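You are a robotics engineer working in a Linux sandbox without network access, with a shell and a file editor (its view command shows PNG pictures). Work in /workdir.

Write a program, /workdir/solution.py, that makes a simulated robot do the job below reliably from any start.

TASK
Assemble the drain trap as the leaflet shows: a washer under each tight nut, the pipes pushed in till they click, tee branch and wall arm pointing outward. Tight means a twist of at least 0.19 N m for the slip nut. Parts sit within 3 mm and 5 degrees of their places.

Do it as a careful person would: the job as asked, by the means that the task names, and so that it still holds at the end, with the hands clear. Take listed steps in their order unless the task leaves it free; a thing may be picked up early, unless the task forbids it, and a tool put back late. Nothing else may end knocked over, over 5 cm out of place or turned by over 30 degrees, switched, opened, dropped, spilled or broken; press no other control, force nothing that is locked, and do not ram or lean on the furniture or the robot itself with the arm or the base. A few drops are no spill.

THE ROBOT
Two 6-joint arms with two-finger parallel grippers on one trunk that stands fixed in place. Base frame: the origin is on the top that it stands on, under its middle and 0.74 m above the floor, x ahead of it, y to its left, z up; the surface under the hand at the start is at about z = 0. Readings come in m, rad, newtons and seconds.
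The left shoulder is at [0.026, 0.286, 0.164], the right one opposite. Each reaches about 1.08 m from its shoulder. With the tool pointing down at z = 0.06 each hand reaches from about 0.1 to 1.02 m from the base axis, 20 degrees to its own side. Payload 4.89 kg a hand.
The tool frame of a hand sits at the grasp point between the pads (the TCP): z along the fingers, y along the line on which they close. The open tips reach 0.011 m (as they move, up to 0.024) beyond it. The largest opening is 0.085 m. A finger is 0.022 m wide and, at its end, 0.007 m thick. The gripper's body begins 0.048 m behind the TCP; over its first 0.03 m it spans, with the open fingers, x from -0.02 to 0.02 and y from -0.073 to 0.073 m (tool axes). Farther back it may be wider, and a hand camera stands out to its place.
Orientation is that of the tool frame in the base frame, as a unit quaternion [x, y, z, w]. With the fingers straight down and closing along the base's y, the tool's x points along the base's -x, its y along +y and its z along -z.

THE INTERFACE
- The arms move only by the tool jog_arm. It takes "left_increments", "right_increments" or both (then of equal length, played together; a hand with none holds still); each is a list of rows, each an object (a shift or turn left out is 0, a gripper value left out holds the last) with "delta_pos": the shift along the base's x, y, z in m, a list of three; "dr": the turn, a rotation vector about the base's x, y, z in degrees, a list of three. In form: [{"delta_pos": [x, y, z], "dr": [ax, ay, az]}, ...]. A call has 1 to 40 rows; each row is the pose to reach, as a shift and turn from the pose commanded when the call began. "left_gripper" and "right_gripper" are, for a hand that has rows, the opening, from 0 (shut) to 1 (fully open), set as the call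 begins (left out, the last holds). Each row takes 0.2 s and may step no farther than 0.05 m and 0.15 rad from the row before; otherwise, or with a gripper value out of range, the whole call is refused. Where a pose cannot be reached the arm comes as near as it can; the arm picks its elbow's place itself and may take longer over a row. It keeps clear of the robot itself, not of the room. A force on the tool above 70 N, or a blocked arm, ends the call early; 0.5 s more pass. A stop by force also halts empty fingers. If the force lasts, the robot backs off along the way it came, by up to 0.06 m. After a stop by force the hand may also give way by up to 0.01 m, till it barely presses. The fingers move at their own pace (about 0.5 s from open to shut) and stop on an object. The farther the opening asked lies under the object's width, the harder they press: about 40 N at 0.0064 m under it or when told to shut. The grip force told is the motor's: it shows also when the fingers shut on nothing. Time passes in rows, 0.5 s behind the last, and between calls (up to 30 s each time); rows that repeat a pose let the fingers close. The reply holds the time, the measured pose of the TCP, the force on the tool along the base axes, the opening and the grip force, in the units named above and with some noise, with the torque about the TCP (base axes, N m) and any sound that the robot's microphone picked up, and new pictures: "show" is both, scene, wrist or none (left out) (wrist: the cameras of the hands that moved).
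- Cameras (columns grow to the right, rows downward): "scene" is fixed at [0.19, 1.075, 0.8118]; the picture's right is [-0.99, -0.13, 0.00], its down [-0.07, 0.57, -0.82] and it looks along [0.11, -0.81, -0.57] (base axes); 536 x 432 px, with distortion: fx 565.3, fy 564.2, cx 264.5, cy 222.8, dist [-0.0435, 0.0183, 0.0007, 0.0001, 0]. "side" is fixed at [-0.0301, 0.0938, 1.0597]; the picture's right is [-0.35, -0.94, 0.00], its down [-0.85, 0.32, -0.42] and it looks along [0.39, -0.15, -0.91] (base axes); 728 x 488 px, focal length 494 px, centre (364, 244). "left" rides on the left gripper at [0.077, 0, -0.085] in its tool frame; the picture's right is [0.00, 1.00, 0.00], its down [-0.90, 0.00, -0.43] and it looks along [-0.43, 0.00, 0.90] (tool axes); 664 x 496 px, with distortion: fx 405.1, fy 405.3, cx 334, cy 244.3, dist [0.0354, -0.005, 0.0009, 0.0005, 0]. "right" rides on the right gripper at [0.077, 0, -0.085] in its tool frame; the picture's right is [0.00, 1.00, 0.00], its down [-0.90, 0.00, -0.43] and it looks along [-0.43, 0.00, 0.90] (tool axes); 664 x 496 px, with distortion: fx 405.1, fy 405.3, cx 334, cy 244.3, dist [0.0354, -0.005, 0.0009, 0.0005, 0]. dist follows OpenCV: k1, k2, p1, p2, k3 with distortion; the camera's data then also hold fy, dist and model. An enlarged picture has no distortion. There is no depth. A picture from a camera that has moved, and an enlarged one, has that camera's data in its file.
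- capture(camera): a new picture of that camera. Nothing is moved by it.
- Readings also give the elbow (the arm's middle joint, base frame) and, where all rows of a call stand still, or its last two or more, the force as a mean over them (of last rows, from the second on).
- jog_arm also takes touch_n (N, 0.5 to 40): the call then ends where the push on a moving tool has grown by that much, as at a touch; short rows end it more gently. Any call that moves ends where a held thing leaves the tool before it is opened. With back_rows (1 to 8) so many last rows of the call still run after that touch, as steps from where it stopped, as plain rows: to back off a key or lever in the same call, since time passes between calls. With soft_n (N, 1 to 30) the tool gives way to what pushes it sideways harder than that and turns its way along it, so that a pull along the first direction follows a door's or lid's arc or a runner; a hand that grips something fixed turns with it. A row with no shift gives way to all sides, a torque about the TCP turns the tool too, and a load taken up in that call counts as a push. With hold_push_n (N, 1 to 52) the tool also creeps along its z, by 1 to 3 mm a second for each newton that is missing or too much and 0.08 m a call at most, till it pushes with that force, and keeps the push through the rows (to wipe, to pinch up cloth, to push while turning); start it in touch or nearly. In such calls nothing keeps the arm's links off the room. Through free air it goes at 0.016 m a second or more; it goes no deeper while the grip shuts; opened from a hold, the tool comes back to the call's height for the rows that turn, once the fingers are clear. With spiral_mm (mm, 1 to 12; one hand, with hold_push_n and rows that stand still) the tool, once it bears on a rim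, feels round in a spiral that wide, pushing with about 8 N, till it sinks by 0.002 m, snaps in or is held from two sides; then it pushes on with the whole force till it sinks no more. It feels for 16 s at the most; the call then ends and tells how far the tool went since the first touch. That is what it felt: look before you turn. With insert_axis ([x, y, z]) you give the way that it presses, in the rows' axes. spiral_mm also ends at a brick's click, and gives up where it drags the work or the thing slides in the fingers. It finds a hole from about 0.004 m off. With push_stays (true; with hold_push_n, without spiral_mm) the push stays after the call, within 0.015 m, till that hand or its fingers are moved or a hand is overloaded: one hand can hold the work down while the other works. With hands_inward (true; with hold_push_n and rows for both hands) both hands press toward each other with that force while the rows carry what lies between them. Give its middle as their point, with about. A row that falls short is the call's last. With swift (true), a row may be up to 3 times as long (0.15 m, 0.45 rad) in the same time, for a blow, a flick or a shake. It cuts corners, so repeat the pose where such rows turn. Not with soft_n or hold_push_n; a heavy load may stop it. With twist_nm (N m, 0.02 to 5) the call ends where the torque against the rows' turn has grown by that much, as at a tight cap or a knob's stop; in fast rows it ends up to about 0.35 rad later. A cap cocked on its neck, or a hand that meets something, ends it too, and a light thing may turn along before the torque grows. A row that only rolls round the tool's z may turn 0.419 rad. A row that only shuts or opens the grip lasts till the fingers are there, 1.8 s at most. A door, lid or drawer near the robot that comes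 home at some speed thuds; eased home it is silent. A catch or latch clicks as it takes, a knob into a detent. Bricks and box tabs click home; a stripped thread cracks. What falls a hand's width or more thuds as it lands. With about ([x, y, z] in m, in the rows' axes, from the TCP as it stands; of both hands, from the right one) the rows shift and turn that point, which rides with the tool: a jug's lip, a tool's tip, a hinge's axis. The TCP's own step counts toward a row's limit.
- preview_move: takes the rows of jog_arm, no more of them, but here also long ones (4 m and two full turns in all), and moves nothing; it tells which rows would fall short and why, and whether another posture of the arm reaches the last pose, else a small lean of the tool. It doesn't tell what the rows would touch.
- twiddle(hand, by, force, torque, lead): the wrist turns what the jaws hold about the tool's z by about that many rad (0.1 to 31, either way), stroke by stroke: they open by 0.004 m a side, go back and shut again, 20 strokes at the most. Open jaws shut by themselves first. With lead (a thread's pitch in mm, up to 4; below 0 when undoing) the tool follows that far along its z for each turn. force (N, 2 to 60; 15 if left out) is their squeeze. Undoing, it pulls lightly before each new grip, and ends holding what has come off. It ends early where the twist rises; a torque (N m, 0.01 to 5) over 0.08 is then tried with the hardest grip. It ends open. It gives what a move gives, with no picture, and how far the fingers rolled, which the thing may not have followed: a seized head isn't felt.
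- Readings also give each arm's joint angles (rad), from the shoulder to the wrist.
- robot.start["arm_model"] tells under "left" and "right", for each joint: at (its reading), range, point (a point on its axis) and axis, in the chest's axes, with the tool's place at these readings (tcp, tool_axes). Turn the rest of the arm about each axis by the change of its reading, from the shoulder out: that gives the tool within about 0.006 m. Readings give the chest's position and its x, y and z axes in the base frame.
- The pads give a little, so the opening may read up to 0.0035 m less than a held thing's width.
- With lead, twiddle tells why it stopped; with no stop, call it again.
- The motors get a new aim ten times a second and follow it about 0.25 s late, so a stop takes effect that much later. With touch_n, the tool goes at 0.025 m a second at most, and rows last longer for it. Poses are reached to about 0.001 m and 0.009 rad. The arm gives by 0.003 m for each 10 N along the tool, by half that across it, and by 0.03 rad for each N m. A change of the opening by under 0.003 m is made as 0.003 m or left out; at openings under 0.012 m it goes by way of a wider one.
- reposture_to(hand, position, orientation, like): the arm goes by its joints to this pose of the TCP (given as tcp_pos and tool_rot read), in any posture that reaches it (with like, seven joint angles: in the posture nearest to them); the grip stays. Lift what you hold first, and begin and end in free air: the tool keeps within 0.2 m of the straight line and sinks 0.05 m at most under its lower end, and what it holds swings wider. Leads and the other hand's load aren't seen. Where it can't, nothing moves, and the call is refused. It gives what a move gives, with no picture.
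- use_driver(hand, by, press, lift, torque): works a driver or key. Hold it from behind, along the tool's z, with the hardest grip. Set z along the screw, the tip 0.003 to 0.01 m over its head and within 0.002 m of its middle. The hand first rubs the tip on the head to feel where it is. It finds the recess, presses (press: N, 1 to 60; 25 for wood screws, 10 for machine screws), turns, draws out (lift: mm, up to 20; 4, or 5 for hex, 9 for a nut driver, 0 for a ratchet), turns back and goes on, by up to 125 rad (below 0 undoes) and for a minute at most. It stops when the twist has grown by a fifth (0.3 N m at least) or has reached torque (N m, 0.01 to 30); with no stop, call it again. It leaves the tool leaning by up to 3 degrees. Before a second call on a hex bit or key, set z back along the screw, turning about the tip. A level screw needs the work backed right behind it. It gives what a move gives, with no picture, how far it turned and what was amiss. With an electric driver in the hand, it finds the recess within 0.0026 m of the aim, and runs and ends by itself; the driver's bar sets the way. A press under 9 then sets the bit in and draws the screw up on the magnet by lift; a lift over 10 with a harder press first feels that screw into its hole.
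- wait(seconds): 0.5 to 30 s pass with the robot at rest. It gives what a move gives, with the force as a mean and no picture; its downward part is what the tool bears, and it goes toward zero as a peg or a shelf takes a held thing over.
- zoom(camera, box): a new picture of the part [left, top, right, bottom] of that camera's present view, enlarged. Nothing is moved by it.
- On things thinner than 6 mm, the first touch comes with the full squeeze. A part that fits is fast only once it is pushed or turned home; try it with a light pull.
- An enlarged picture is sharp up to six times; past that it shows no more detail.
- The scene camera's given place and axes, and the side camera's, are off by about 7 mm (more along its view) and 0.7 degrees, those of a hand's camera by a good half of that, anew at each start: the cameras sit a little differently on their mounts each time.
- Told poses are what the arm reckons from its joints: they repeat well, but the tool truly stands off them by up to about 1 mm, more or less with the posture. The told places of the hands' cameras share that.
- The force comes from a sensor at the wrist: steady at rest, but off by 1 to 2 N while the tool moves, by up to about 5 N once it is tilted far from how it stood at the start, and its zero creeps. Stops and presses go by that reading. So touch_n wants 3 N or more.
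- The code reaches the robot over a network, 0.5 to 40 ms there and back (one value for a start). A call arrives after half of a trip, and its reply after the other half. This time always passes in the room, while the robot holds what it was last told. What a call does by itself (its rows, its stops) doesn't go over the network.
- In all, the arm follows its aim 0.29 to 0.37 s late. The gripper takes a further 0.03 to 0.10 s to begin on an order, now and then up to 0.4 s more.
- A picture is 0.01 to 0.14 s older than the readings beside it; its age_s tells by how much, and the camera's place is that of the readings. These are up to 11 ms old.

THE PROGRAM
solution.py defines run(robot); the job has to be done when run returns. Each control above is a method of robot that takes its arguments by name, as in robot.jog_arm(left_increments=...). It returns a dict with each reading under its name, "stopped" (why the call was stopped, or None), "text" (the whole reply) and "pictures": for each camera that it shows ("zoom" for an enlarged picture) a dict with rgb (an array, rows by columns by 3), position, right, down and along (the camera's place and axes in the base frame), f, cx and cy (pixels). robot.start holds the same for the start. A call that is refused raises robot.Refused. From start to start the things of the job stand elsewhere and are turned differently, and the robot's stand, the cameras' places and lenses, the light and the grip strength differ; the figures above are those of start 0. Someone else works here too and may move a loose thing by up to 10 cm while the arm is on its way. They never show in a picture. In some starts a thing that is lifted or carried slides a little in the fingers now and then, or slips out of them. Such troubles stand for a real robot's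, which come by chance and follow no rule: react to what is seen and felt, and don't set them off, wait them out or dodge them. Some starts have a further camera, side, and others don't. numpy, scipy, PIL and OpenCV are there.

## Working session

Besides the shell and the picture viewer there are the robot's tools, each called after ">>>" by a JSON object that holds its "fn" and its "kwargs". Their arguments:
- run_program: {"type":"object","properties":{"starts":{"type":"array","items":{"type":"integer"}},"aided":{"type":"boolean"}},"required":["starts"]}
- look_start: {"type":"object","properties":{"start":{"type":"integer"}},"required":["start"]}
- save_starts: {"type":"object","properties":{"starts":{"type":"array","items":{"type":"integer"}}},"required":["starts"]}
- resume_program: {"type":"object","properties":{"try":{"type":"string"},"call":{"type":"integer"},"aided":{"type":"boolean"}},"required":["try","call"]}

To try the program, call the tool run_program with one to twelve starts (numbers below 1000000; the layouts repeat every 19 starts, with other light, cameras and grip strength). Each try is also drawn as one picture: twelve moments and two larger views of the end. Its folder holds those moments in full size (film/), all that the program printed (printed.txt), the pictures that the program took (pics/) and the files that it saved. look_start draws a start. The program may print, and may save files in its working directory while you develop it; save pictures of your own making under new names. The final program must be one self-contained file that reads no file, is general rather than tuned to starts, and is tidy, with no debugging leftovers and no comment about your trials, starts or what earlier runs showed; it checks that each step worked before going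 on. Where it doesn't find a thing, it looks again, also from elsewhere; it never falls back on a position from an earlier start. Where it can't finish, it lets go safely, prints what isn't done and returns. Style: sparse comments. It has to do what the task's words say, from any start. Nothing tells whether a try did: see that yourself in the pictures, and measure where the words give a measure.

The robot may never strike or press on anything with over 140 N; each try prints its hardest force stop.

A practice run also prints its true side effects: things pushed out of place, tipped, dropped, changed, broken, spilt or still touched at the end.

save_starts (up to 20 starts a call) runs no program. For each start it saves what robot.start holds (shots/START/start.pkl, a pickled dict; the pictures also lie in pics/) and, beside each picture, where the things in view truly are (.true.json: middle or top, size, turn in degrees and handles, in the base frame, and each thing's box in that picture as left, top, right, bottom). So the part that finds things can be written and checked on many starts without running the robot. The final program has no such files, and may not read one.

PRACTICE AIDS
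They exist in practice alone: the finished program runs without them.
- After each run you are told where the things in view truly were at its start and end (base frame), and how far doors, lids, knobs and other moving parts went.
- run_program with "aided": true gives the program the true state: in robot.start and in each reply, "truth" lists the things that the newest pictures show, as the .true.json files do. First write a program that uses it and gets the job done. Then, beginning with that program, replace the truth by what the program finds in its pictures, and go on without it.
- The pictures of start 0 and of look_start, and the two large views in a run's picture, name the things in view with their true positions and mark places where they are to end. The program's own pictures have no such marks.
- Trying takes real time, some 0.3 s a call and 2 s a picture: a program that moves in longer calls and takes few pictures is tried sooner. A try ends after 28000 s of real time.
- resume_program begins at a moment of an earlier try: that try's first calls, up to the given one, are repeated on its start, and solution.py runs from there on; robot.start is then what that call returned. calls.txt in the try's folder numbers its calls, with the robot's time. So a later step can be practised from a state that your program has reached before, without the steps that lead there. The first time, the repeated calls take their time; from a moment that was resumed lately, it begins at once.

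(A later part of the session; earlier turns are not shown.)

```bash
cd /workdir && cat src/g_eyes.py
```

```text
class Eyes:
    """Finds the trap and the parts with the working hand's camera."""

    def __init__(self, scene):
        self.scene, self.arm = scene, scene.arm

    def survey(self, turned=False):
        pics = []
        for y in (0.25, 0.0, -0.22):
            try:
                self.scene.look(vec(0.22 if turned else 0.36, y, 0), 0.42, 15, np.array([0, -20, 20, 45]) - 170 * turned, 1.0)
            except Trouble:
                continue
            pics.append(self.arm.picture())
        return pics

    def find_board(self, pics):
        for turned in (False, True):
            board, pic = guess_board(pics if pics and not turned else self.survey(turned))
            if board:
                return locate([pic], board, span=(8, 8, 0), turn=(0, 0, 4))
        raise Trouble('the trap is not to be seen')

    def calibrate(self):
        """Works out how the camera sits on the hand, and where the trap is, from views of its sockets."""
        trap, seen = self.scene.trap, []
        for yaw, distance, pitch in ((0, 0.22, 25), (90, 0.19, 0), (-30, 0.33, 20), (-90, 0.19, 5), (-130, 0.26, -10), (-190, 0.2, 15)):
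            try:
                self.scene.look(trap.p, distance, pitch, yaw + np.array([0, -20, 20, -40]))
            except Trouble:
                continue
            pic = self.arm.zoom(trap.p, 0.085)
            found = locate([pic], Thing(BARE_TRAP, trap.p, trap.R), span=(18, 18, 6), turn=(0, 0, 3))
            note(' cal', show(self.arm.pose), show(found))  #DEV
            if found.share > 0.45:
                seen.append((pic, (found.p - pic.p) @ pic.R, wrap(found.yaw - trap.yaw)))
        if len(seen) < 4:
            raise Trouble('the sockets are not to be seen')
        spread = np.array([0.004, 0.004, 0.005, 0.007, 0.007, 0.007, 0.02, 0.02, 0.001, 3.0])

        def model(x):
            x = x * spread
            for pic, _, _ in seen:
                pic.correct(x[:6])
            return [(pic, Thing(BARE_TRAP, trap.p + x[6:9], rz(trap.yaw + x[9])), ()) for pic, _, _ in seen]

        def misses(x):
            return np.concatenate([x] + [np.append(((thing.p - pic.p) @ pic.R - at) / vec(0.4, 0.4, 1.5) / MM, x[9] * spread[9] - turn)
                                         for (pic, thing, _), (_, at, turn) in zip(model(x), seen)])

        fit = Fit(model, 10, x=least_squares(misses, np.zeros(10), loss='soft_l1').x)
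        note('calibrated', fit.x[:3] * spread[:3] * 1e3, np.degrees(fit.x[3:6] * spread[3:6]).round(2).tolist(), show(model(fit.x)[0][1]), 'share %.2f' % fit.share)  #DEV
        if fit.share < 0.45:
            raise Trouble('the views of the sockets do not agree')
        self.arm.mount[:] = fit.x[:6] * spread[:6]
        self.scene.trap = model(fit.x)[0][1]

    def label_on(self, side):
        """How much greyer the middle of one long side of the board is than its ends."""
        trap, arm = self.scene.trap, self.arm
        face = trap.world([0, side * 0.075, -0.109])
        yaws = wrap(trap.yaw - side * 90 + 55) - 55 + np.array([0, -20, 20, -40, 40])
        try:
            self.scene.look(face, 0.28, -8, yaws)
        except Trouble:
            return None
        pic = arm.zoom(face, 0.09)
        grid = np.stack(np.meshgrid(np.arange(-92, 93, 2.0), [side * 75.0], np.arange(-113, -104, 2.0), indexing='ij'), -1) * MM
        points, x = trap.world(grid.reshape(-1, 3)), np.abs(grid[..., 0].ravel())
        clear = pic.inside(pic.project(points)) & ~pic.fingers.hides(pic.p, points)
        colour = sample(channels(pic), pic.project(points))
        middle, ends = clear & (x < 0.068), clear & (x > 0.079)
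        if min(middle.sum(), ends.sum()) < 20:
            return None
        change = np.mean(colour[ends], 0) - np.mean(colour[middle], 0)
        note(' label', side, show(arm.pose), (np.mean(colour[ends], 0) * 100), (change * 100), middle.sum(), ends.sum())  #DEV
        return float(change @ WARMER)

    def orient_trap(self):
        """Seen from the board's label, socket A is the left one."""
        greyness = {side: self.label_on(side) for side in (-1, 1)}
        evidence = sum(side * (value - 0.09) for side, value in greyness.items() if value is not None)
        if abs(evidence) < 0.04:
            raise Trouble('the label of the board is not to be seen')
        if evidence > 0:
            self.scene.trap = Thing(BARE_TRAP, self.scene.trap.p, rz(self.scene.trap.yaw + 180))

    def list_parts(self, pics, rejected=()):
        scene = self.scene
        for pic in pics:
            pic.correct(self.arm.mount)
        scene.loose = []
        for kind in KINDS:
            taken = [part.p for part in scene.loose] + [scene.trap.world([x, 0, 0]) for x in (-0.046, 0.046)] + list(rejected)
            left = kind.count - sum(part.kind is kind for part in scene.fitted)
            if left:
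                scene.loose += [part for part in find_parts(pics, kind, taken) if part.share > 0.35][:left]
        for part in scene.loose: note('  ', part.kind.name, show(part))  #DEV

    def recheck_trap(self):
        scene, arm = self.scene, self.arm
        scene.look(scene.trap.p - 0.1 * UP, 0.36, 20)
        in_the_way = scene.assembly() + ([scene.held.on(arm.pose)] if scene.held else [])
        board = locate([arm.picture()], Thing(BOARD, scene.trap.p, scene.trap.R), in_the_way, span=(8, 8, 0), turn=(0, 0, 4))
        note(' board', show(board))  #DEV
        if board.share < 0.4:
            board = self.find_board(None)
            note(' board anew', show(board))  #DEV
        yaw = scene.trap.yaw + wrap(2 * (board.yaw - scene.trap.yaw)) / 2
        scene.trap = Thing(BARE_TRAP, vec(*board.p[:2], scene.trap.p[2]), rz(yaw))

    def measure(self, thing, span, turn=(0, 0, 0), axes=np.eye(3), others=()):
        ends = thing.world(thing.shape.points)
        centre = (ends.min(0) + ends.max(0)) / 2
        pic = self.arm.zoom(centre, np.linalg.norm(ends - centre, axis=1).max() + (max(span) + 3) * MM)
        return locate([pic], thing, others, span, turn, axes)

    def measure_held(self, slack):
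        """Looks how the part sits between the fingers; slack (mm) is how far it may have slid."""
        scene, pose = self.scene, self.arm.pose
        part, y = scene.held.on(pose), pose.R[:, 1]
        axes = np.stack([unit(np.cross(y, UP)), y, unit(np.cross(np.cross(y, UP), y))], 1)
        part = self.measure(part, (slack, 1.5, slack), (0.7, slack, 3 * (len(part.kind.columns) > 1)), axes)
        note(' held', show(part), 'change', (part.within(pose).p - scene.held.p) * 1e3)  #DEV
        if part.share > 0.45:
            scene.held = part.within(pose)
        return part.share > 0.45
```

```bash
cd /workdir && cat src/h_job.py
```

```text
def grasp(part, yaw, pitch=0):
    """The pose that takes the part by its top; a pitched hand has it near the pads' lowest corner."""
    pose, x = Pose(part.p, yaw, pitch * rz(yaw)[:2, 1]), -7 * MM * np.sign(pitch)
    bite = part.kind.bite - (11 * MM - abs(x)) * abs(np.sin(np.radians(pitch)))
    return pose.moved(-pose.R @ vec(x, 0, tip_reach(part.kind.width)) - bite * UP)


def turns(yaw):
    return [a for a in yaw + 360.0 * np.arange(-2, 3) if -290 < a < 200]


class Seat:
    """One of the three sockets, in the trap's frame, and the way that a branch in it is to point."""

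    def __init__(self, x, z, outward):
        self.p, self.outward = vec(x, 0, z) * MM, outward


class Hand:
    """Takes, carries and sets down parts."""

    def __init__(self, eyes):
        self.eyes, self.scene, self.arm = eyes, eyes.scene, eyes.arm
        self.vacated = []

    def holding(self, p, yaw, near_yaw=None):
        """The tool pose at which the held part stands upright at p."""
        part = self.scene.held
        R = rz(yaw) @ part.R.T
        return Pose.of(p - R @ part.p, R, self.arm.aim.yaw if near_yaw is None else near_yaw)

    def grips(self, part, end=None, detour=20):
        """The ways to take a part. A grip with which the wrist cannot bring it to its end costs detour more."""
        scene, kind = self.scene, part.kind
        for offset, extra in kind.grips:
            if end and kind.keyed:
                extra += min([scene.cost(grasp(end, yaw), kind.width, end.p) for yaw in turns(end.yaw + offset)] + [detour])
            for yaw in turns(part.yaw + offset):
                for pitch in kind.pitches:
                    pose = grasp(part, yaw, pitch)
                    cost = extra + abs(pitch) / (8 if pitch > 0 else 4) + abs(yaw + 60) / 200 + scene.cost(pose, kind.opening, part.p)
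                    if cost < np.inf:
                        yield cost, [scene.lifted(pose), pose], part, yaw - part.yaw, pitch

    def close_on(self, grips, kind):
        """Closes the fingers on the part that is easiest to take; returns it as listed, and as it sits in the hand."""
        scene, arm = self.scene, self.arm
        _, _, listed, offset, pitch = scene.reach(grips, kind.opening)
        part = self.eyes.measure(listed, (8, 8, 3), (0, 0, 6 * kind.keyed))
        note('take', kind.name, show(arm.pose), 'part', show(part))  #DEV
        if part.share < 0.5:
            raise Missing(kind, listed.p)
        yaw = listed.yaw + wrap(part.yaw - listed.yaw) + offset
        arm.go(grasp(part, yaw, pitch).at(arm.aim.p[2]))
        if not arm.move(grasp(part, yaw, pitch), step=0.005, touch_n=6):
            raise Missing(kind)
        part = self.eyes.measure(part, (4, 4, 1), (0, 0, 2 * kind.keyed))
        note(' at grasp', show(arm.pose), 'part', show(part))  #DEV
        if part.share < 0.42:
            raise Missing(kind)
        if flat(grasp(part, yaw, pitch).p - arm.pose.p) > 0.9 * MM:
            arm.move(grasp(part, yaw, pitch), step=0.001, touch_n=6)
        arm.grip(kind.width - 0.012)
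        note(' closed', show(arm.pose), arm.width * 1e3, arm.force, arm.reply['left_gripper_force'])  #DEV
        if abs(arm.width - kind.width) > 4 * MM:
            arm.grip(kind.opening)
            raise Missing(kind)
        listed.p, listed.R = part.p, part.R
        held = Thing(kind.free_shape, part.p, part.R).within(arm.pose)
        held.p[1] = 0
        return listed, held

    def pick(self, kind, parts, end=None):
        if not parts:
            raise Missing(kind)
        part, self.scene.held = self.close_on([grip for part in parts for grip in self.grips(part, end)], kind)
        self.scene.loose.remove(part)
        self.vacated.append(part)
        self.arm.go(self.arm.aim.moved(0.035 * UP), step=0.008)

    def has_part(self):
        return bool(self.scene.held) and self.arm.width > self.scene.held.kind.width - 9 * MM

    def bring(self, end, yaws, aside):
        """Brings the held part over its end, or that far aside of it, at the best of the (yaw, cost) pairs."""
        scene, arm, width, options = self.scene, self.arm, self.arm.width, []
        now = scene.held.on(arm.aim).yaw
        for yaw, extra in yaws or [(now + turn, 0) for turn in range(0, 360, 20)]:
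            for near_yaw in turns(arm.aim.yaw + yaw - now):
                pose = self.holding(end, yaw, near_yaw)
                first = scene.lifted(pose.moved(aside * heading(pose.yaw)))
                cost = extra + scene.cost(pose, width, end) + scene.cost(first, width) + abs(pose.yaw + 60) / 100
                options.append((cost, [first, pose.at(max(first.p[2], scene.lifted(pose).p[2])), pose], yaw))
        return scene.reach(options)[2]

    def lower(self, end, yaw, travel, beyond):
        """Lowers the held part by travel to its end, feeling for the opening if it lands on a rim.
        Returns how far above its end it has come to rest."""
        arm = self.arm

        def above(height):
            return self.holding(end + height * UP, yaw)

        def gap():
            if not self.has_part():
                raise Missing(self.scene.held.kind)
            note('  gap', (arm.pose.p - above(0).p) * 1e3, arm.force, bool(arm.stopped))  #DEV
            return arm.pose.p[2] - above(0).p[2]

        arm.go(above(0).at(max(arm.aim.p[2], above(travel + 0.01).p[2])), above(travel + 0.01))
        self.eyes.measure_held(3)
        arm.go(above(travel + 0.003))
        arm.move(above(travel - 0.006), step=0.001, touch_n=3)
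        if arm.stopped and gap() > travel - min(0.004, travel / 2):
            arm.jog([arm.aim] * 3, hold_push_n=8, spiral_mm=3, insert_axis=[0, 0, -1])
            note('  spiral', arm.reply['text'][-160:].replace('\n', ' | '))  #DEV
        elif not arm.stopped or gap() > 0.004:
            arm.move(above(-beyond), step=0.002, touch_n=5)
            if not arm.stopped and beyond > 0:
                raise Shifted()
        return gap()

    def set_in(self, seat, yaws=None):
        """Sets the held part into its seat and keeps hold of it; returns where it is to end, and its yaw."""
        scene, kind = self.scene, self.scene.held.kind
        yaw = self.bring(scene.trap.world(seat.p + kind.rest * UP), yaws, 0.058)
        expected = Thing(kind.mouth, scene.trap.world(seat.p))
        mouth = self.eyes.measure(expected, (8, 8, 1), others=[scene.held.on(self.arm.pose)])
        note(' seat', show(self.arm.pose), show(mouth), 'change', (mouth.p - expected.p) * 1e3)  #DEV
        if mouth.share < 0.45:
            raise Shifted()
        if not self.eyes.measure_held(7):
            raise Trouble(f'the {kind.name} is askew in the fingers')
        end = mouth.p + kind.rest * UP
        gap = self.lower(end, yaw, kind.travel, -0.003 if kind.travel > 0.02 else 0.004)
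        if gap > kind.travel - min(0.008, kind.travel / 2):
            raise Trouble(f'the {kind.name} does not go in')
        return end, yaw

    def let_go(self, kind):
        self.arm.resume()
        self.arm.grip(kind.opening)
        self.scene.held = None
        self.arm.go(self.arm.aim.moved((kind.bite + 0.02) * UP), step=0.01)

    def put_down(self, place):
        scene, kind = self.scene, self.scene.held.kind
        end = vec(place[0], place[1], scene.floor(place) + kind.length)
        yaw = self.bring(end, [(self.vacated[-1].yaw, 0)] * kind.keyed, 0.0)
        self.eyes.measure_held(7)
        if self.lower(end, yaw, 0.027 if kind.travel > 0.02 else 0.002, 0.008) > 0.008:
            raise Trouble(f'the {kind.name} cannot be set down')
        self.let_go(kind)
        scene.loose.append(Thing(kind.shape, end, rz(yaw)))


class Job:
    def __init__(self, robot):
        self.arm, self.spare = Arm(robot, 'left'), Arm(robot, 'right')
        self.scene = Scene(self.arm)
        self.eyes = Eyes(self.scene)
        self.hand = Hand(self.eyes)
        self.rejected, self.searches = [], 0

    def make_room(self):
        """One hand does the work; the other waits high up, out of its way."""
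        for arm in (self.arm, self.spare):
            far_out = [Pose([0.42, arm.side * 0.55, 0.34])] * bool(arm.side * arm.pose.p[1] > 0.5)
            arm.go(arm.aim.at(max(arm.aim.p[2], 0.33)), *far_out, Pose([0.38, arm.side * 0.3, 0.34]))
        self.spare.go(Pose([0.36, -0.12, 0.36]), Pose([0.27, -0.08, 0.55]), Pose([0.25, -0.05, 0.78], 0, (30, -30)))

    def look_round(self):
        pics = self.eyes.survey()
        self.scene.trap = self.eyes.find_board(pics)
        self.eyes.calibrate()
        self.eyes.orient_trap()
        note('trap', show(self.scene.trap))  #DEV
        self.eyes.list_parts(pics)

    def end_of(self, kind, seat):
        trap = self.scene.trap
        return Thing(kind.shape, trap.world(seat.p + kind.rest * UP), rz(trap.yaw + seat.outward))

    def fetch(self, kind, seat):
        """Picks up a part of this kind, unless one is in the hand; one that lies on the trap goes first."""
        if not self.scene.held:
            parts = [part for part in self.scene.loose if part.kind is kind]
            on_trap = [part for part in parts if part.p[2] - kind.length > 0.06]
            self.hand.pick(kind, on_trap or parts, self.end_of(kind, seat))
            self.rejected, self.searches = [], 0

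    def inspect(self, kind, end, yaw=0.0):
        part = self.eyes.measure(Thing(kind.seated_shape, end, rz(yaw)), (4, 4, 4), (3, 3, 3 * kind.keyed))
        note(' placed', show(part), 'off', (part.p - end) * 1e3)  #DEV
        if part.share < 0.4:
            raise Missing(kind)
        return part

    def put_on(self, kind, seat, slack):
        self.fetch(kind, seat)
        end, _ = self.hand.set_in(seat)
        self.hand.let_go(kind)
        part = self.inspect(kind, end)
        if flat(part.p - end) > 2 * MM or part.p[2] - end[2] > slack or part.tilt > 3.5:
            self.scene.loose.append(Thing(kind.shape, part.p))
            raise Trouble(f'the {kind.name} does not sit right')
        self.scene.fitted.append(part.within(self.scene.trap))

    def fit_washer(self, seat):
        self.put_on(WASHER, seat, 1.7 * MM)

    def come_onto(self, part, pose_at, opening):
        """Goes over a fitted part and down to pose_at(part, yaw), or to the first touch."""
        scene, arm = self.scene, self.arm
        poses = [pose_at(part, yaw) for yaw in range(-130, 0, 20)]
        yaw = scene.reach([(abs(pose.yaw + 70) / 20 + scene.cost(pose, opening, part.p), [scene.lifted(pose), pose])
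                           for pose in poses], opening)[1][1].yaw
        part = self.eyes.measure(part, (6, 6, 4), (0, 0, 3 * part.kind.keyed))
        note(' onto', show(arm.pose), show(part))  #DEV
        if part.share < 0.4:
            raise Shifted()
        arm.go(pose_at(part, yaw).at(arm.aim.p[2]))
        arm.move(pose_at(part, yaw), step=0.003, touch_n=5)
        return part

    def is_tight(self):
        """Tries the nut between the open fingers with a small turn in the hardest grip."""
        arm = self.arm
        zero = arm.torque[2]
        arm.grip(NUT.width - 0.012)
        for _ in range(6):
            arm.jog([Pose(arm.aim.p, arm.aim.yaw - 1.5, arm.aim.lean)] * 3)
            note('  twist %.2f' % (arm.torque[2] - zero), arm.force, arm.width)  #DEV
            if arm.torque[2] - zero > 0.28:
                return True
        return False

    def fit_nut(self, seat):
        scene, arm = self.scene, self.arm
        if not scene.part_at(seat, NUT):
            self.put_on(NUT, seat, 2.5 * MM)
        listed = scene.part_at(seat, NUT)
        nut = self.come_onto(listed.on(scene.trap), grasp, NUT.opening)
        if arm.stopped:
            raise Shifted()
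        tight = any(arm.twiddle(8.0, 3.0) and self.is_tight() for _ in range(4))
        self.hand.let_go(NUT)
        end = vec(*nut.p[:2], scene.trap.world(seat.p)[2] + NUT_TIGHT)
        nut = self.inspect(NUT, end)
        listed.p = scene.trap.local(nut.p)
        if tight and nut.p[2] - end[2] < 2.2 * MM:
            return
        if nut.p[2] - end[2] > 3.5 * MM:
            if tight:
                self.come_onto(nut, grasp, NUT.opening)
                arm.twiddle(-8.0, -3.0)
                self.hand.let_go(NUT)
            scene.fitted.remove(listed)
            scene.loose.append(Thing(NUT.shape, nut.p))
        raise Trouble('the slip nut does not tighten')

    def push(self):
        """Pushes down, a little harder each time, until a click, or until the fingers slide."""
        arm = self.arm
        clicks, zero, loaded_at = arm.clicks, min(arm.force[2], 0), None
        for _ in range(30):
            arm.shift(-1.5 * MM * UP, step=0.001)
            note('  push', arm.pose.p * 1e3, arm.force)  #DEV
            if loaded_at is None and arm.force[2] - zero > 8:
                loaded_at = arm.pose.p[2]
            if arm.clicks > clicks or arm.force[2] - zero > 38 or (loaded_at or 0) - arm.pose.p[2] > 0.007:
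                break
        arm.move(arm.pose, step=0.004)
        return arm.clicks > clicks

    def press(self, part):
        """Presses a pipe home with the fingertips on its top."""
        kind = part.kind
        opening, along, top = (0.0, 0.006, 0.014) if kind is WALL_ARM else (kind.width - 0.01, 0.0, 0.0)

        def pose_at(part, yaw):
            return Pose(part.world([along, 0, top]) + (tip_reach(opening) - 0.002) * UP, yaw)

        self.come_onto(part, pose_at, opening)
        clicked = self.push()
        self.arm.go(self.arm.aim.moved(0.03 * UP), step=0.01)
        self.arm.grip(kind.opening)
        return clicked

    def fit_pipe(self, kind, seat):
        scene, hand, clicked = self.scene, self.hand, False
        if kind.keyed and not scene.held:
            self.eyes.recheck_trap()
        if not scene.part_at(seat, kind):
            self.fetch(kind, seat)
            outward = scene.trap.yaw + seat.outward
            end, yaw = hand.set_in(seat, [(outward + off, abs(off) * 2) for off in (0, 8, -8, 16, -16)] * kind.keyed)
            clicked = (not kind.keyed or yaw == outward) and self.push()
            hand.let_go(kind)
            scene.fitted.append(self.inspect(kind, end, yaw).within(scene.trap))
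        listed, end = scene.part_at(seat, kind), self.end_of(kind, seat)
        part = listed.on(scene.trap)
        if not clicked and kind.keyed and abs(wrap(part.yaw - end.yaw)) > 2.5:
            part, scene.held = hand.close_on(list(hand.grips(part, end, np.inf)), kind)
            self.arm.move(hand.holding(part.p, end.yaw), turn=0.03)
            clicked = self.push()
            hand.let_go(kind)
            part = self.inspect(kind, part.p, end.yaw)
        if not clicked:
            clicked = self.press(part)
            part = self.inspect(kind, part.p, part.yaw)
        listed.p, listed.R = scene.trap.local(part.p), scene.trap.R.T @ part.R
        if part.p[2] - end.p[2] > (2.5 if clicked else 0.8) * MM:
            raise Trouble(f'the {kind.name} does not click home')
        if kind.keyed and abs(wrap(part.yaw - end.yaw)) > 4.5:
            raise Trouble(f'the {kind.name} does not point outward')

    def clear_overhang(self, seat):
        """Moves any part that the wall arm would hide from the hand to a place that another part has left."""
        scene, hand = self.scene, self.hand

        def awkwardness(part):
            scene.fitted.append(self.end_of(WALL_ARM, seat).within(scene.trap))
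            cost = min([grip[0] for grip in hand.grips(part)], default=np.inf)
            scene.fitted.pop()
            return cost

        if not scene.held:
            hidden = [part for part in scene.loose if part.kind is not WALL_ARM and awkwardness(part) > 7]
            note('hidden', [part.kind.name for part in hidden])  #DEV
            if not hidden:
                return
            hand.pick(hidden[0].kind, hidden[:1])
        kind = scene.held.kind
        places = [vec(*left.p[:2], TRAY_FLOOR + kind.length) for left in hand.vacated
                  if left.kind is (TEE if kind is TAILPIECE else kind) and all(flat(left.p - part.p) > 0.06 for part in scene.loose)]
        held, scene.held = scene.held, None
        place = min(places or [hand.vacated[-1].p], key=lambda p: awkwardness(Thing(kind.shape, p)))
        scene.held = held
        hand.put_down(place)

    def recover(self, trouble):
        """Gets the hand clear and finds out how things stand now."""
        scene, arm = self.scene, self.arm
        arm.resume()
        if scene.held and not self.hand.has_part():
            trouble, scene.held = Missing(scene.held.kind), None
        arm.go(scene.lifted(arm.aim), step=0.01)
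        if isinstance(trouble, Shifted):
            self.eyes.recheck_trap()
        if isinstance(trouble, Missing):
            arm.grip(FULL_OPEN)
            self.rejected += [trouble.place] * (trouble.place is not None)
            self.eyes.recheck_trap()
            self.eyes.list_parts(self.eyes.survey(self.searches % 2 == 1), self.rejected)
            self.searches += 1
            if not any(part.kind is trouble.kind for part in scene.loose):
                self.rejected = []

    def attempt(self, step, *arguments):
        last = None
        for _ in range(6):
            try:
                if last:
                    self.recover(last)
                return step(*arguments)
            except Trouble as trouble:
                note('TROUBLE t%.0f' % self.arm.reply['clock'], trouble)  #DEV
                last = trouble
        raise last

    def withdraw(self):
        """Sets down what is still in the hand, and lifts the hand clear."""
        scene, arm = self.scene, self.arm
        arm.resume()
        if self.hand.has_part():
            try:
                self.hand.put_down(self.hand.vacated[-1].p)
            except Trouble:
                arm.move(arm.aim.at(0.02), step=0.004, touch_n=4)
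                arm.grip(FULL_OPEN)
        scene.held = None
        arm.move(arm.aim.at(max(arm.aim.p[2], 0.36)), step=0.015)


def run(robot):
    job = Job(robot)
    a, b, top = Seat(-46, 0, 180), Seat(46, 0, 0), Seat(-46, 86, 0)
    steps = [('finding the trap', job.look_round),
             ('washer on A', job.fit_washer, a), ('nut on A', job.fit_nut, a),
             ('washer on B', job.fit_washer, b), ('nut on B', job.fit_nut, b),
             ('tee', job.fit_pipe, TEE, a),
             ('room for the wall arm', job.clear_overhang, b), ('wall arm', job.fit_pipe, WALL_ARM, b),
             ('washer on the tee', job.fit_washer, top), ('nut on the tee', job.fit_nut, top),
             ('tailpiece', job.fit_pipe, TAILPIECE, top)]
    t0 = time.time()  #DEV
    try:
        job.make_room()
        while steps:
            note('== %s t%.0f real %.0f' % (steps[0][0], job.arm.reply['clock'], time.time() - t0))  #DEV
            job.attempt(*steps[0][1:])
            steps.pop(0)
    except Trouble as trouble:
        print(f'Stopped because {trouble}. Not done: ' + ', '.join(step[0] for step in steps) + '.')
    job.withdraw()
    note('END', len(steps), '\n' + ' ' * 1500)  #DEV
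```

```bash
cd /workdir && cat tools.py sim.py jbase.py mont.py last.sh t11.py; ls runs | tail -8; ls shots
```

```text
import json,sys,glob,os,pickle
import numpy as np, cv2
exec(open('/workdir/src/a_core.py').read())
def load(f, mount=np.zeros(6), width=0.085):
    d=json.load(open(f.replace('.png','.json'))); d['rgb']=cv2.imread(f.replace('.json','.png'))[:,:,::-1].copy()
    p=Picture(d, mount, None); R=p.told_R@CAM_AXES.T
    p.fingers=Fingers(Pose.of(p.told_p-R@CAM_AT,R,0),width)
    return p
def ray(p,uv):
    n=(np.array(uv,float)-p.c)/p.f
    if p.dist is not None:
        n=cv2.undistortPoints(np.array([[uv]],float),np.array([[p.f[0],0,p.c[0]],[0,p.f[1],p.c[1]],[0,0,1]]),p.dist)[0,0]
    return unit(p.R@np.array([*n,1]))
def tri(*obs):
    A=np.zeros((3,3));b=np.zeros(3)
    for p,uv in obs:
        d=ray(p,uv);M=np.eye(3)-np.outer(d,d);A+=M;b+=M@p.p
    return np.linalg.solve(A,b)
def onplane(p,uv,ax,val):
    d=ray(p,uv); return p.p+d*(val-p.p[ax])/d[ax]
for f in ('c_fit','d_shapes','e_find'): exec(open(f'/workdir/src/{f}.py').read())
def unwrap(pic,c,axis,r0,r1,h=0,n=720,res=0.05):
    F=frame_of(axis); a=np.linspace(0,2*np.pi,n,endpoint=False); r=np.arange(r0,r1,res*MM)
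    out=np.cos(a)[:,None]*F[:,0]+np.sin(a)[:,None]*F[:,1]
    return sample(pic.rgb,pic.project(c+h*F[:,2]+r[:,None,None]*out[None]))
def truths(s):
    T={}
    for f in glob.glob(f'/workdir/shots/{s%19}/pics/*.true.json'):
        for t in json.load(open(f))['things']: T[(t['name'],tuple(t['centre']))]=t
    out={}
    for t in T.values(): out.setdefault(t['name'],[]).append(t)
    return out
def draw(fit, k=None, zoom=1):
    out=[]; i=0
    for s in fit.sights:
        im=np.clip((s.pic.rgb/255.)**0.7*255,0,255).astype(np.uint8)[:,:,::-1].copy()
        g=fit.good[i:i+len(s.uv)]; i+=len(s.uv)
        prev=[o for o in out if o[0] is s.pic]
        if prev: im=prev[0][1]
        else: out.append((s.pic,im))
        for uv,ok in zip(s.uv,g): cv2.circle(im,tuple(int(v*16) for v in uv),22,(0,255,0) if ok else (255,0,255),-1,cv2.LINE_AA,4)
    return [o[1] for o in out]
def parts(fit):
    b=np.concatenate([s.thing.shape.block[s.use] for s in fit.sights])
    return ' '.join('%d:%d/%d'%(k,fit.good[b==k].sum(),(b==k).sum()) for k in np.unique(b))
from mont import mont
np.set_printoptions(suppress=True,linewidth=200,precision=2)
from tools import *
import solution as S
class R: pass
def job(s):
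    r=R(); r.start=pickle.load(open(f'shots/{s}/start.pkl','rb')); j=S.Job(r); sc=j.scene; T=truths(s); t=T['clamped trap bend'][0]
    sc.trap=S.Thing(S.BARE_TRAP,[*t['centre'][:2],.118],rz(t['yaw']))
    for k,n in ((S.WASHER,'slip washer'),(S.NUT,'slip nut'),(S.TEE,'baffle tee'),(S.WALL_ARM,'wall arm'),(S.TAILPIECE,'tailpiece')):
        for t in T[n]:
            p=np.array(t['centre'])+{S.TEE:0.0135,S.WALL_ARM:-0.058}.get(k,0)*heading(t['yaw']); p[2]=.004+k.length
            sc.loose.append(S.Thing(k.shape,p,rz(t['yaw']+180*(k is S.TEE))))
    return j
import pickle
np.set_printoptions(suppress=True, linewidth=200, precision=2)
def patch(robot):
    st = robot.start
    if 'arm_model' not in st: st['arm_model'] = MODEL0
    st.setdefault('pictures', {})
    for n in ('left','right'):
        if n not in st['pictures']: st['pictures'][n] = robot.capture(camera=n)['pictures'][n]
MODEL0 = {'left': {'at': [0.24836, 0.0829, 0.0, 1.55125, 1.63433, 1.56923, 0.24731], 'range': [[-2.96706, 2.96706], [-1.65806, 1.95477], [0.0, 0.0], [0.03491, 2.86234], [-1.15192, 4.76475], [-2.96706, 2.96706], [-3.05433, 3.05433]], 'point': [[0.06, 0.42, 0.0], [0.0261, 0.2862, 0.0], [0.0261, 0.2862, 0.0], [0.0924, 0.4046, 0.4236], [0.4716, 0.3084, 0.3988], [0.4404, 0.1853, 0.3988], [0.5373, 0.1606, 0.2988]], 'axis': [[0.0, 0.0, -1.0], [0.2458, 0.9693, 0.0], [0.0, 0.0, 0.0], [0.2458, 0.9693, 0.0], [-0.2458, -0.9693, 0.0], [0.9693, -0.2458, 0.0002], [0.0002, 0.0015, 1.0]], 'slides': [False, False, False, False, False, False, False], 'tcp': [0.5373, 0.1604, 0.1567], 'tool_axes': [[-1.0, 0.001, 0.0001], [0.001, 1.0, -0.0015], [-0.0002, -0.0015, -1.0]]}, 'right': {'at': [-0.19181, 0.0548, 0.0, 1.52105, 1.57673, 1.57237, -0.19251], 'range': [[-2.96706, 2.96706], [-1.65806, 1.95477], [0.0, 0.0], [0.03491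, 2.86234], [-1.15192, 4.76475], [-2.96706, 2.96706], [-3.05433, 3.05433]], 'point': [[0.06, -0.42, 0.0], [0.0863, -0.2845, 0.0], [0.0863, -0.2845, 0.0], [0.0842, -0.4176, 0.4244], [0.469, -0.4923, 0.4224], [0.4932, -0.3676, 0.4224], [0.5914, -0.3869, 0.3225]], 'axis': [[0.0, 0.0, 1.0], [0.1907, 0.9817, 0.0], [0.0, 0.0, 0.0], [0.1907, 0.9817, 0.0], [-0.1907, -0.9817, 0.0], [-0.9817, 0.1907, -0.0009], [0.0006, -0.0017, -1.0]], 'slides': [False, False, False, False, False, False, False], 'tcp': [0.5915, -0.3871, 0.1805], 'tool_axes': [[-1.0, -0.0007, -0.0006], [-0.0007, 1.0, -0.0017], [0.0006, -0.0017, -1.0]]}}
class J:
    def __init__(s, robot):
        patch(robot)
        s.robot = robot; s.L = Arm(s,'left'); s.R = Arm(s,'right')
def truth(robot, name):
    return [t for t in robot.start['truth'] if t['name']==name]
def prepare(j):
    for a in (j.L, j.R):
        up = a.pose.at(max(0.33,a.pose.p[2]))
        way = [up, Pose([0.38, a.side*0.3, 0.34])]
        if a.pose.p[1]*a.side>0.5: way.insert(1,Pose([0.42,a.side*0.55,0.34]))
        a.move(*way)
    a=j.R
    a.move(Pose([0.36,-0.12,0.36]), Pose([0.27,-0.08,0.55]), Pose([0.25,-0.05,0.78],0,[30,-30]))
def settle(a, pose, **kw):
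    a.move(pose, rest=2, **kw)
    for i in range(3):
        if np.linalg.norm(a.pose.p-pose.p)<0.00025 and a.pose.turn_to(pose)<0.004: break
        a.jog([pose]*2)
def ringfit(a, c, edges, rad, free=(3,3,1), tilt=0.001, pic=None, reaches=(2,1.2,0.7,0.4,0.4)):
    pic = pic or a.zoom(c, rad)
    f = Fit(lambda x: [(pic, circle(x[:3], [x[3],x[4],1], *e)) for e in edges], [*c,0,0], [*(np.array(free)*MM),tilt,tilt], np.array(reaches)*MM)
    print('  fit', f.x[:3]*1e3, np.degrees(f.x[3:]), 'share %.2f rms %.3f'%(f.share,f.rms*1e3), np.array(f.parts[:-1]))
    return f.x[:3]
WASH=[(0.022,0,-1,'red'),(0.0197,0,1,'R')]
SOCK=[(0.02475,0,-1),(0.0228,0,1),(0.0194,-0.003,1)]
NUT=[(0.027,0,-1),(0.0203,0,1)]
CAL=np.array( [0.003873, -0.000372, 0.003992, -0.00058, -0.005867, -0.008987, 0.221581, -0.012258, 0.11874, -30.959274, 0.046055, 0.024754, 0.022852, 0.019463, -0.00293] )

def tru(a, *names):
    r = a.robot.capture(camera=a.name)
    print('   TRUTH', [(t['name'],t['centre'],t['yaw']) for t in r.get('truth',[]) if any(n in t['name'] for n in names) and t['centre'][2]>0.1])

def tr(a, *names):
    return [(t['name'][-4:],t['centre'],t['yaw']) for t in a.reply.get('truth',[]) if any(n in t['name'] for n in names) and (t['centre'][2]>0.1 or 'trap' in t['name'])]
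def roll(a, deg, n=3, **kw):
    ax = a.pose.R[:,2]
    return a.read(a.robot.jog_arm(**{a.name+'_increments':[{'dr':[float(v) for v in ax*deg]}]*n}, **kw))

def raw(a, d, n=2, **kw):
    return a.read(a.robot.jog_arm(**{a.name+'_increments':[{'delta_pos':[v*MM for v in d]}]*n}, **kw))
import sys,cv2,numpy as np
def mont(files,out,cols=3,w=640):
    ims=[]
    for f in files:
        im=cv2.imread(f) if isinstance(f,str) else f
        h=int(w*0.75)
        s=min(w/im.shape[1],h/im.shape[0])
        im=cv2.resize(im,None,fx=s,fy=s,interpolation=cv2.INTER_AREA if s<1 else cv2.INTER_CUBIC)
        c=np.zeros((h,w,3),np.uint8); c[:min(h,im.shape[0]),:min(w,im.shape[1])]=im[:h,:w]
        if isinstance(f,str): cv2.putText(c,f[-34:],(4,14),0,0.45,(0,255,255),1)
        ims.append(c)
    while len(ims)%cols: ims.append(np.zeros_like(ims[0]))
    cv2.imwrite(out,np.vstack([np.hstack(ims[i:i+cols]) for i in range(0,len(ims),cols)]))
if __name__=='__main__':
    mont(sys.argv[4:],sys.argv[1],int(sys.argv[2]),int(sys.argv[3]))
# last.sh cols width [from count]
P=${RUN:-$(ls -d runs/* | tail -1)}/pics;  F=($(ls $P/*.png | grep -v 000_)); python3 mont.py m1.png $1 $2 ${F[@]:${3:-0}:${4:-20}}; echo $P ${#F[@]}
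from sim import *
prev=pickle.load(open('runs/020_start12/prev.pkl','rb'))
j=job(12); sc=j.scene
sc.loose=[p for p in sc.loose if abs(p.p[1]+0.275)>0.002 or p.kind is not S.NUT]
D={(x,y,yaw,p):c for x,y,yaw,p,c in prev}
print('    ',''.join('%7d'%y for y in range(-220,81,20)))
for pitch in (-16,0,8,16,24,32):
    print('%4d'%pitch,''.join('%6.1f%s'%(sc.cost(S.grasp(S.Thing(S.NUT.shape,vec(.199,-.354,.024)),yaw,pitch),.07,vec(.199,-.354,0)),D.get((.199,-.354,yaw,pitch),'.')) for yaw in range(-220,81,20)))
# model of the robot's own check: distance of some tool points to the other base axis
B=vec(.06,-.42,0)
rows=[]
for x,y,yaw,p,c in prev:
    if c=='?': continue
    pose=S.grasp(S.Thing(S.NUT.shape,vec(x,y,.024)),yaw,p)
    rows.append((pose,c))
def dist(pt,top): return np.hypot(np.hypot(pt[...,0]-B[0],pt[...,1]-B[1]),np.maximum(pt[...,2]-top,0))
from scipy.optimize import differential_evolution
P=np.array([r[0].p for r in rows]); RR=np.array([r[0].R for r in rows]); ok=np.array([r[1]=='+' for r in rows])
def margin(v):
    def w(l): return P+RR@np.array(l)
    top=v[0]
    return np.min([dist(w([0,0,-.02]),top)-v[1],dist(w([0,0,-.1]),top)-v[2],dist(w([0,0,-.18]),top)-v[3],dist(w([0,0,-.242]),top)-v[4],dist(w([.077,0,v[8]]),top)-v[5],
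       dist(w([0,v[7],-.05]),top)-v[6],dist(w([0,-v[7],-.05]),top)-v[6]],0)
f=lambda v:np.sum(1/(1+np.exp(np.clip(np.where(ok,1,-1)*margin(v)/.002,-30,30))))
r=differential_evolution(f,[(0.05,.35)]+[(0.05,.2)]*6+[(0.02,.07),(-.14,-.06)],seed=1,maxiter=300,tol=1e-4)
print(r.x*1e3,r.fun,((margin(r.x)>0)!=ok).sum(),len(ok))
016_start0
017_start0
018_start0
019_start1
019_start12
019_start16
019_start17
020_start12
0
1
10
11
12
13
14
15
16
17
18
2
3
4
5
6
7
8
9
```

```bash
cd /workdir && cat runs/019_start1/printed.txt | cut -c1-200 | grep -v "^  push" | head -220
```

```text
== finding the trap t3 real 4
 cal [336.6   0.8 228.7] y0.2 l[ 0.1 24.8] [303.6   0.8 119.4] y83.6 t0.0 s0.85
 cal [304.1  -3.9 205.1] y90.1 l[-0.   0.2] [299.3  -4.4 119.8] y83.7 t0.0 s0.72
 cal [315.3  -6.  340.2] y-30.1 l[10.1 17.2] [306.6  -0.1 119.8] y83.6 t0.0 s0.82
 cal [304.6  -2.7 204.6] y-89.9 l[5.3 0. ] [308.2  -2.9 119.7] y83.7 t0.0 s0.76
 cal [343.1  46.3 259.2] y-129.9 l[-7.6  6.6] [307.8  -6.2 120.4] y83.4 t0.0 s0.77
 cal [288.6   3.3 212.7] y-190.2 l[ -2.6 -14.5] [303.3  -8.3 119.4] y83.6 t0.0 s0.81
calibrated [-4.3  2.   0.6] [0.49, -0.07, -0.22] [303.7  -3.7 118.9] y83.8 t0.0 s0.00 share 0.80
 label -1 [415.6 -15.6 179.2] y-186.1 l[-0.2 -2.1] [391.   16.7  26.5] [-15.8  14.3  18.3] 335 70
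 label 1 [169.6  33.4 170.2] y-26.2 l[-3.2 -7. ] [429.6  20.3  32.5] [ 5.6  0.  -0.6] 335 70
trap [303.7  -3.7 118.9] y83.8 t0.0 s0.00
   washer [221.5 256.7  14.5] y0.0 t0.0 s0.66
   washer [223.2 327.6  13.7] y-0.0 t0.0 s0.62
   washer [218.8 184.   15.4] y-0.0 t0.0 s0.61
   slip nut [ 230.5 -303.8   28. ] y0.0 t0.0 s0.47
   slip nut [ 213.3 -227.1   26.8] y0.0 t0.0 s0.46
   slip nut [ 247.1 -380.6   26.1] y-0.0 t0.0 s0.45
   wall arm [ 306.5 -214.7   98.6] y-77.4 t0.0 s0.80
   tee [314.7 271.8 117.8] y87.8 t0.0 s0.67
   tailpiece [312.4 183.4  90.8] y-0.0 t0.0 s0.45
== washer on A t55 real 44
take washer [218.7 184.1 150.7] y-60.1 l[ 0. -0.] part [219.5 184.2  14.7] y-0.0 t0.0 s0.96
 at grasp [219.7 184.   31.6] y-60.1 l[ 0. -0.] part [219.7 184.2  14.7] y-0.0 t0.0 s0.99
 closed [219.7 184.   31.6] y-60.1 l[ 0. -0.] 44.0 [-0.1  0.5 -0.1] 31.1
 seat [327.7 -99.8 166.2] y-60.1 l[ 0. -0.] [299.  -49.1 119.2] y-0.0 t0.0 s0.93 change [0.3 0.4 0.4]
 held [ 328.1 -100.6  148.3] y0.0 t2.0 s0.76 change [-1.  -0.1  0.9]
 held [298.5 -48.9 139.4] y-0.2 t0.7 s0.78 change [ 0.4 -0.4 -1. ]
  gap [ 0.6  0.2 -0. ] [0.1 0.  0.6] True
  gap [ 0.6  0.2 -0. ] [0.1 0.  0.6] True
  gap [ 0.6  0.2 -0. ] [0.1 0.  0.6] True
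 placed [299.2 -48.8 124.5] y0.0 t1.0 s0.89 off [ 0.1  0.3 -0.9]
== nut on A t91 real 64
take slip nut [ 213.4 -227.3  159.5] y-45.0 l[ 0.1 -0. ] part [ 213.8 -227.1   24.1] y0.0 t0.0 s0.85
 at grasp [ 213.8 -227.3   29.7] y-45.0 l[ 0.1 -0. ] part [ 213.9 -227.1   24.8] y0.0 t0.0 s0.83
 closed [ 213.8 -227.3   29.9] y-44.6 l[ 0.1 -0. ] 57.0 [0.1 0.9 1. ] 31.3
 seat [ 323.  -102.3  171.7] y-64.9 l[-0.1 -0.1] [298.7 -48.6 119. ] y-0.0 t0.0 s0.75 change [-0.   0.8  0.1]
 held [ 322.8 -102.7  166.7] y-20.4 t0.5 s0.75 change [-0.4 -0.4 -0. ]
 held [298.8 -48.2 155.2] y-20.4 t0.3 s0.78 change [-0.2  0.3 -0.1]
  gap [ 0.1 -0.9  0.2] [0.5 0.3 1. ] True
 placed [298.8 -49.7 133.7] y-0.0 t0.2 s0.83 off [ 0.  -1.1 -0.3]
 onto [298.6 -49.4 172.4] y-69.9 l[-0.2  0.1] [298.5 -49.8 133.8] y-0.0 t0.2 s0.79
 twiddle [298.1 -48.3 136.8] y-168.6 l[0.4 0.5] 7.994 4
 twiddle [297.9 -48.2 135.5] y-15.3 l[0.3 0.8] 4.52 4
  twist 0.34 [-0.1  0.4 -0.1] 0.0551
 placed [298.4 -49.2 127.6] y0.0 t0.1 s0.79 off [-0.2  0.6 -0.2]
== washer on B t196 real 129
take washer [218.7 259.4 157.2] y-45.0 l[5.7 5.3] part [222.2 255.8  14.6] y0.0 t0.0 s0.95
 at grasp [219.6 258.5  32.4] y-45.1 l[5.7 6. ] part [222.4 255.9  14.6] y0.0 t0.0 s0.97
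 closed [219.6 258.4  32.8] y-45.1 l[5.6 5.9] 42.9 [-0.4  0.2  1.7] 29.6
 seat [331.7  -7.3 177. ] y-65.1 l[7.  3.5] [308.3  42.3 119.4] y-0.0 t0.0 s0.95 change [-0.4  0.3  0.5]
 held [332.9 -10.9 157.9] y-20.0 t2.0 s0.85 change [-0.1 -0.4  0.8]
 held [308.3  42.6 138.9] y-20.1 t0.4 s0.99 change [-0.2  0.1 -0.6]
  gap [ 0.4 -0.2 -0.1] [-0.1  0.5  0.6] True
  gap [ 0.4 -0.2 -0.1] [-0.1  0.5  0.6] True
  gap [ 0.4 -0.2 -0.1] [-0.1  0.5  0.6] True
 placed [308.7  41.9 124.8] y-0.0 t0.6 s0.87 off [ 0.5 -0.4 -0.7]
== nut on B t224 real 149
take slip nut [ 247.  -380.6  159.6] y-29.9 l[0.3 0.2] part [ 248.4 -381.5   23.9] y-0.0 t0.0 s0.85
 at grasp [ 247.9 -381.6   29.6] y-29.9 l[0.3 0.2] part [ 248.6 -381.3   24.6] y-0.0 t0.0 s0.78
 closed [ 247.9 -381.5   29.9] y-29.9 l[-0.3  0.2] 55.5 [0.3 0.5 0.6] 30.0
 seat [328.5 -12.4 174.8] y-70.0 l[-0.2  0.5] [308.3  42.5 119.4] y-0.0 t0.0 s0.92 change [-0.4  0.5  0.5]
 held [328.2 -12.9 170.4] y-40.1 t0.9 s0.77 change [ 0.2 -0.4 -0.9]
 held [308.6  42.5 155.2] y-40.1 t0.2 s0.74 change [-0.5  0.1 -0.1]
  gap [ 0.3 -0.5  0.6] [0.  0.5 0.3] True
 placed [308.4  42.1 134. ] y-0.0 t0.1 s0.77 off [ 0.1 -0.4 -0.4]
 onto [308.2  42.  172.2] y-70.0 l[0.2 0. ] [308.6  41.9 134.1] y-0.0 t0.1 s0.79
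 twiddle [307.8  43.7 136.8] y-168.0 l[ 0.1 -0.1] 7.994 4
 twiddle [307.8  43.9 134.9] y-15.2 l[ 0.6 -0.2] 4.328 4
  twist 0.36 [-0.1 -0.  -0.7] 0.057
 placed [309.1  42.4 127.5] y0.0 t0.3 s0.78 off [ 0.4  0.5 -0.4]
== tee t334 real 218
 board [302.3  -3.1 118.9] y82.6 t0.0 s0.87
take tee [314.5 271.9 156.4] y-137.4 l[ 0. -0.] part [315.9 272.7 115.4] y87.9 t0.0 s0.86
 at grasp [316.3 272.8 114.6] y-137.4 l[ 0. -0.] part [316.  272.7 115.4] y87.9 t0.0 s0.83
 closed [316.2 272.8 114.8] y-137.4 l[ 0. -0.] 48.5 [-0.2  0.7  0.7] 30.9
 seat [342.7 -13.9 258.8] y36.9 l[-0.1 -0.1] [296.4 -48.5 118.4] y0.0 t0.0 s0.81 change [ 0.   0.2 -0.5]
 held [341.8 -15.4 259.9] y-98.4 t0.6 s0.70 change [ 1.8 -0.7 -0.4]
 held [296.5 -48.4 247.2] y-97.3 t0.4 s0.75 change [-0.2 -0.1  0.3]
  gap [ 0.3 -0.2  2.5] [ 0.4  0.3 -0.8] False
  ! t378 snap |  [297.1 -47.3 204.6] y38.0 l[0.4 0.6]
 placed [296.4 -48.4 205.3] y-97.2 t0.3 s0.86 off [-0.   0.1  0.9]
== room for the wall arm t384 real 252
hidden ['tailpiece']
take tailpiece [312.4 183.5 157.8] y-60.2 l[0.2 0. ] part [312.6 182.8  90. ] y-0.0 t0.0 s0.93
 at grasp [312.6 182.3  96.1] y-60.2 l[0.2 0. ] part [312.9 182.7  90.2] y-0.0 t0.0 s0.97
 closed [312.6 182.3  96.3] y-59.7 l[0.1 0.1] 43.7 [-0.2  0.6  0.2] 29.5
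 held [315.1 272.1 225.5] y-0.0 t0.3 s0.93 change [ 0.2 -0.8 -0.4]
 held [315.6 272.6 125.8] y-0.0 t0.4 s0.92 change [0.  0.3 0.3]
  gap [ 0.3 -0.2  1.1] [0.4 0.5 1. ] True
== wall arm t414 real 268
 board [301.8  -2.7 118.9] y82.6 t0.0 s0.94
take wall arm [ 305.6 -210.9  160. ] y-77.3 l[8.  1.7] part [ 307.  -214.3   97.1] y-77.5 t0.0 s1.00
 at grasp [ 306.8 -210.9   83.8] y-77.3 l[8.  1.7] part [ 307.4 -215.1   96.8] y-77.5 t0.0 s0.62
 closed [ 306.7 -210.9   84.1] y-77.3 l[8.  1.8] 38.1 [-0.   0.1  2. ] 30.5
 seat [314.3  96.  226.8] y82.8 l[-8.2  1. ] [308.2  42.6 118.4] y0.0 t0.0 s0.92 change [ 0.4 -0.3 -0.5]
 held [314.7  98.3 241.7] y82.7 t0.8 s0.76 change [ 2.2 -0.2 -1.9]
 held [308.   42.5 227.9] y82.7 t0.4 s0.75 change [ 0.3  0.3 -0.1]
  gap [ 0.2 -0.2 29.3] [ 0.  -0.2 -0.9] True
  spiral went since the first touch: [0.0005, -0.0009, -0.0003] | chest position: [0.0, 0.0, 0.1639] | chest axes: [[1.0, 0.0, 0.0001], [0.0, 1.0, 0.0], [-0.0001, 0.0, 1.0]]
  gap [ 0.5 -1.4  5.9] [0.9 0.3 5.4] False
  ! t471 snap |  [308.2  39.7 173.8] y84.5 l[-5.5  0.9]
 placed [308.2  42.  186.2] y84.2 t0.3 s1.00 off [ 0.  -0.6  1.8]
== washer on the tee t478 real 311
take washer [222.9 328.  161.9] y-30.1 l[ 8.1 14.2] part [225.  327.8  14.2] y-0.0 t0.0 s0.82
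 at grasp [224.1 328.4  33.6] y-30.0 l[ 8.1 13.9] part [224.8 327.9  14.4] y-0.0 t0.0 s0.88
 closed [224.1 328.4  33.5] y-30.0 l[ 8.1 13.9] 44.0 [-0.6  0.5  0.5] 30.8
 seat [ 314.9 -102.1  255.3] y-69.8 l[15.2  5.3] [296.7 -48.7 205.4] y-0.0 t0.0 s0.98 change [ 0.8 -0.4  0.5]
 held [ 315.3 -103.1  235.3] y-39.8 t2.0 s0.89 change [-0.4 -0.1  0.8]
 held [297.2 -48.4 225.3] y-39.8 t0.2 s0.92 change [ 0.1 -0.2 -0.1]
  gap [ 0.5  0.3 -0.4] [-0.3  0.4  1.6] True
  gap [ 0.5  0.3 -0.4] [-0.3  0.4  1.6] True
  gap [ 0.5  0.3 -0.4] [-0.3  0.4  1.6] True
 placed [297.5 -48.7 210.6] y-0.0 t0.6 s0.87 off [ 0.7 -0.1 -1. ]
== nut on the tee t510 real 329
take slip nut [ 231.  -303.8  159.7] y-60.0 l[ 0.1 -0.1] part [ 231.2 -304.4   24.1] y0.0 t0.0 s0.89
 at grasp [ 230.9 -304.3   30.3] y-60.0 l[ 0.1 -0.1] part [ 231.1 -304.2   24.6] y0.0 t0.0 s0.79
 closed [ 230.9 -304.4   30.4] y-60.0 l[ 0.1 -0.1] 55.5 [0.1 0.8 0.6] 30.6
 seat [325.1 -98.6 258.3] y-60.0 l[ 0.1 -0.1] [297.1 -48.4 204.9] y-0.0 t0.0 s0.72 change [ 1.3 -0.1  0. ]
 held [324.7 -99.2 252.4] y0.0 t0.7 s0.73 change [-0.4 -0.6  0.1]
 held [296.6 -48.  241.5] y-0.0 t0.5 s0.72 change [ 0.3  0.1 -0.6]
  gap [-0.2 -0.4  0.5] [-0.5 -0.2  1.2] True
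 placed [296.9 -48.8 219.9] y-0.0 t0.2 s0.72 off [-0.3 -0.5  0. ]
 onto [296.9 -49.  258.9] y-69.8 l[-0.2 -0. ] [297.1 -48.8 219.8] y-0.0 t0.2 s0.75
 twiddle [296.5 -47.2 222.5] y-168.4 l[-0.6  0.3] 7.994 4
 twiddle [297.  -47.1 221.1] y-10.2 l[-1.3  0.1] 4.503 4
  twist 0.35 [-0.1  0.5 -0.3] 0.057
 placed [296.5 -48.5 213.8] y-0.0 t0.0 s0.77 off [-0.7  0.3 -0. ]
== tailpiece t618 real 398
take tailpiece [315.3 272.6 156.3] y-60.7 l[ 0.  -0.2] part [316.7 272.2  90.2] y-0.2 t0.0 s0.92
 at grasp [316.8 271.8  96.5] y-60.3 l[ 0.1 -0.1] part [316.6 272.2  90.4] y-0.2 t0.0 s0.90
 closed [316.8 271.8  96.6] y-60.3 l[0.1 0.1] 43.7 [-0.2  0.2  0.9] 28.9
 seat [325.2 -98.6 326.8] y-60.1 l[-0.1  0.3] [296.4 -48.4 204.6] y0.0 t0.0 s0.62 change [ 0.5 -0.1 -0.3]
 held [324.5 -98.3 320.2] y-0.0 t0.3 s0.93 change [ 0.2 -0.4  0.4]
 held [296.4 -48.6 308.6] y-0.0 t0.3 s0.93 change [-0.   0.  -0.2]
  gap [ 0.  -0.1  3.6] [-0.5  1.1  0. ] False
  ! t656 snap |  [297.  -49.  272.3] y-60.3 l[-0.4 -0.2]
 placed [296.5 -48.4 266.7] y-0.2 t0.3 s0.87 off [ 0.1 -0.   1.1]
END 0 
                                                                                                                                                                                                        
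```

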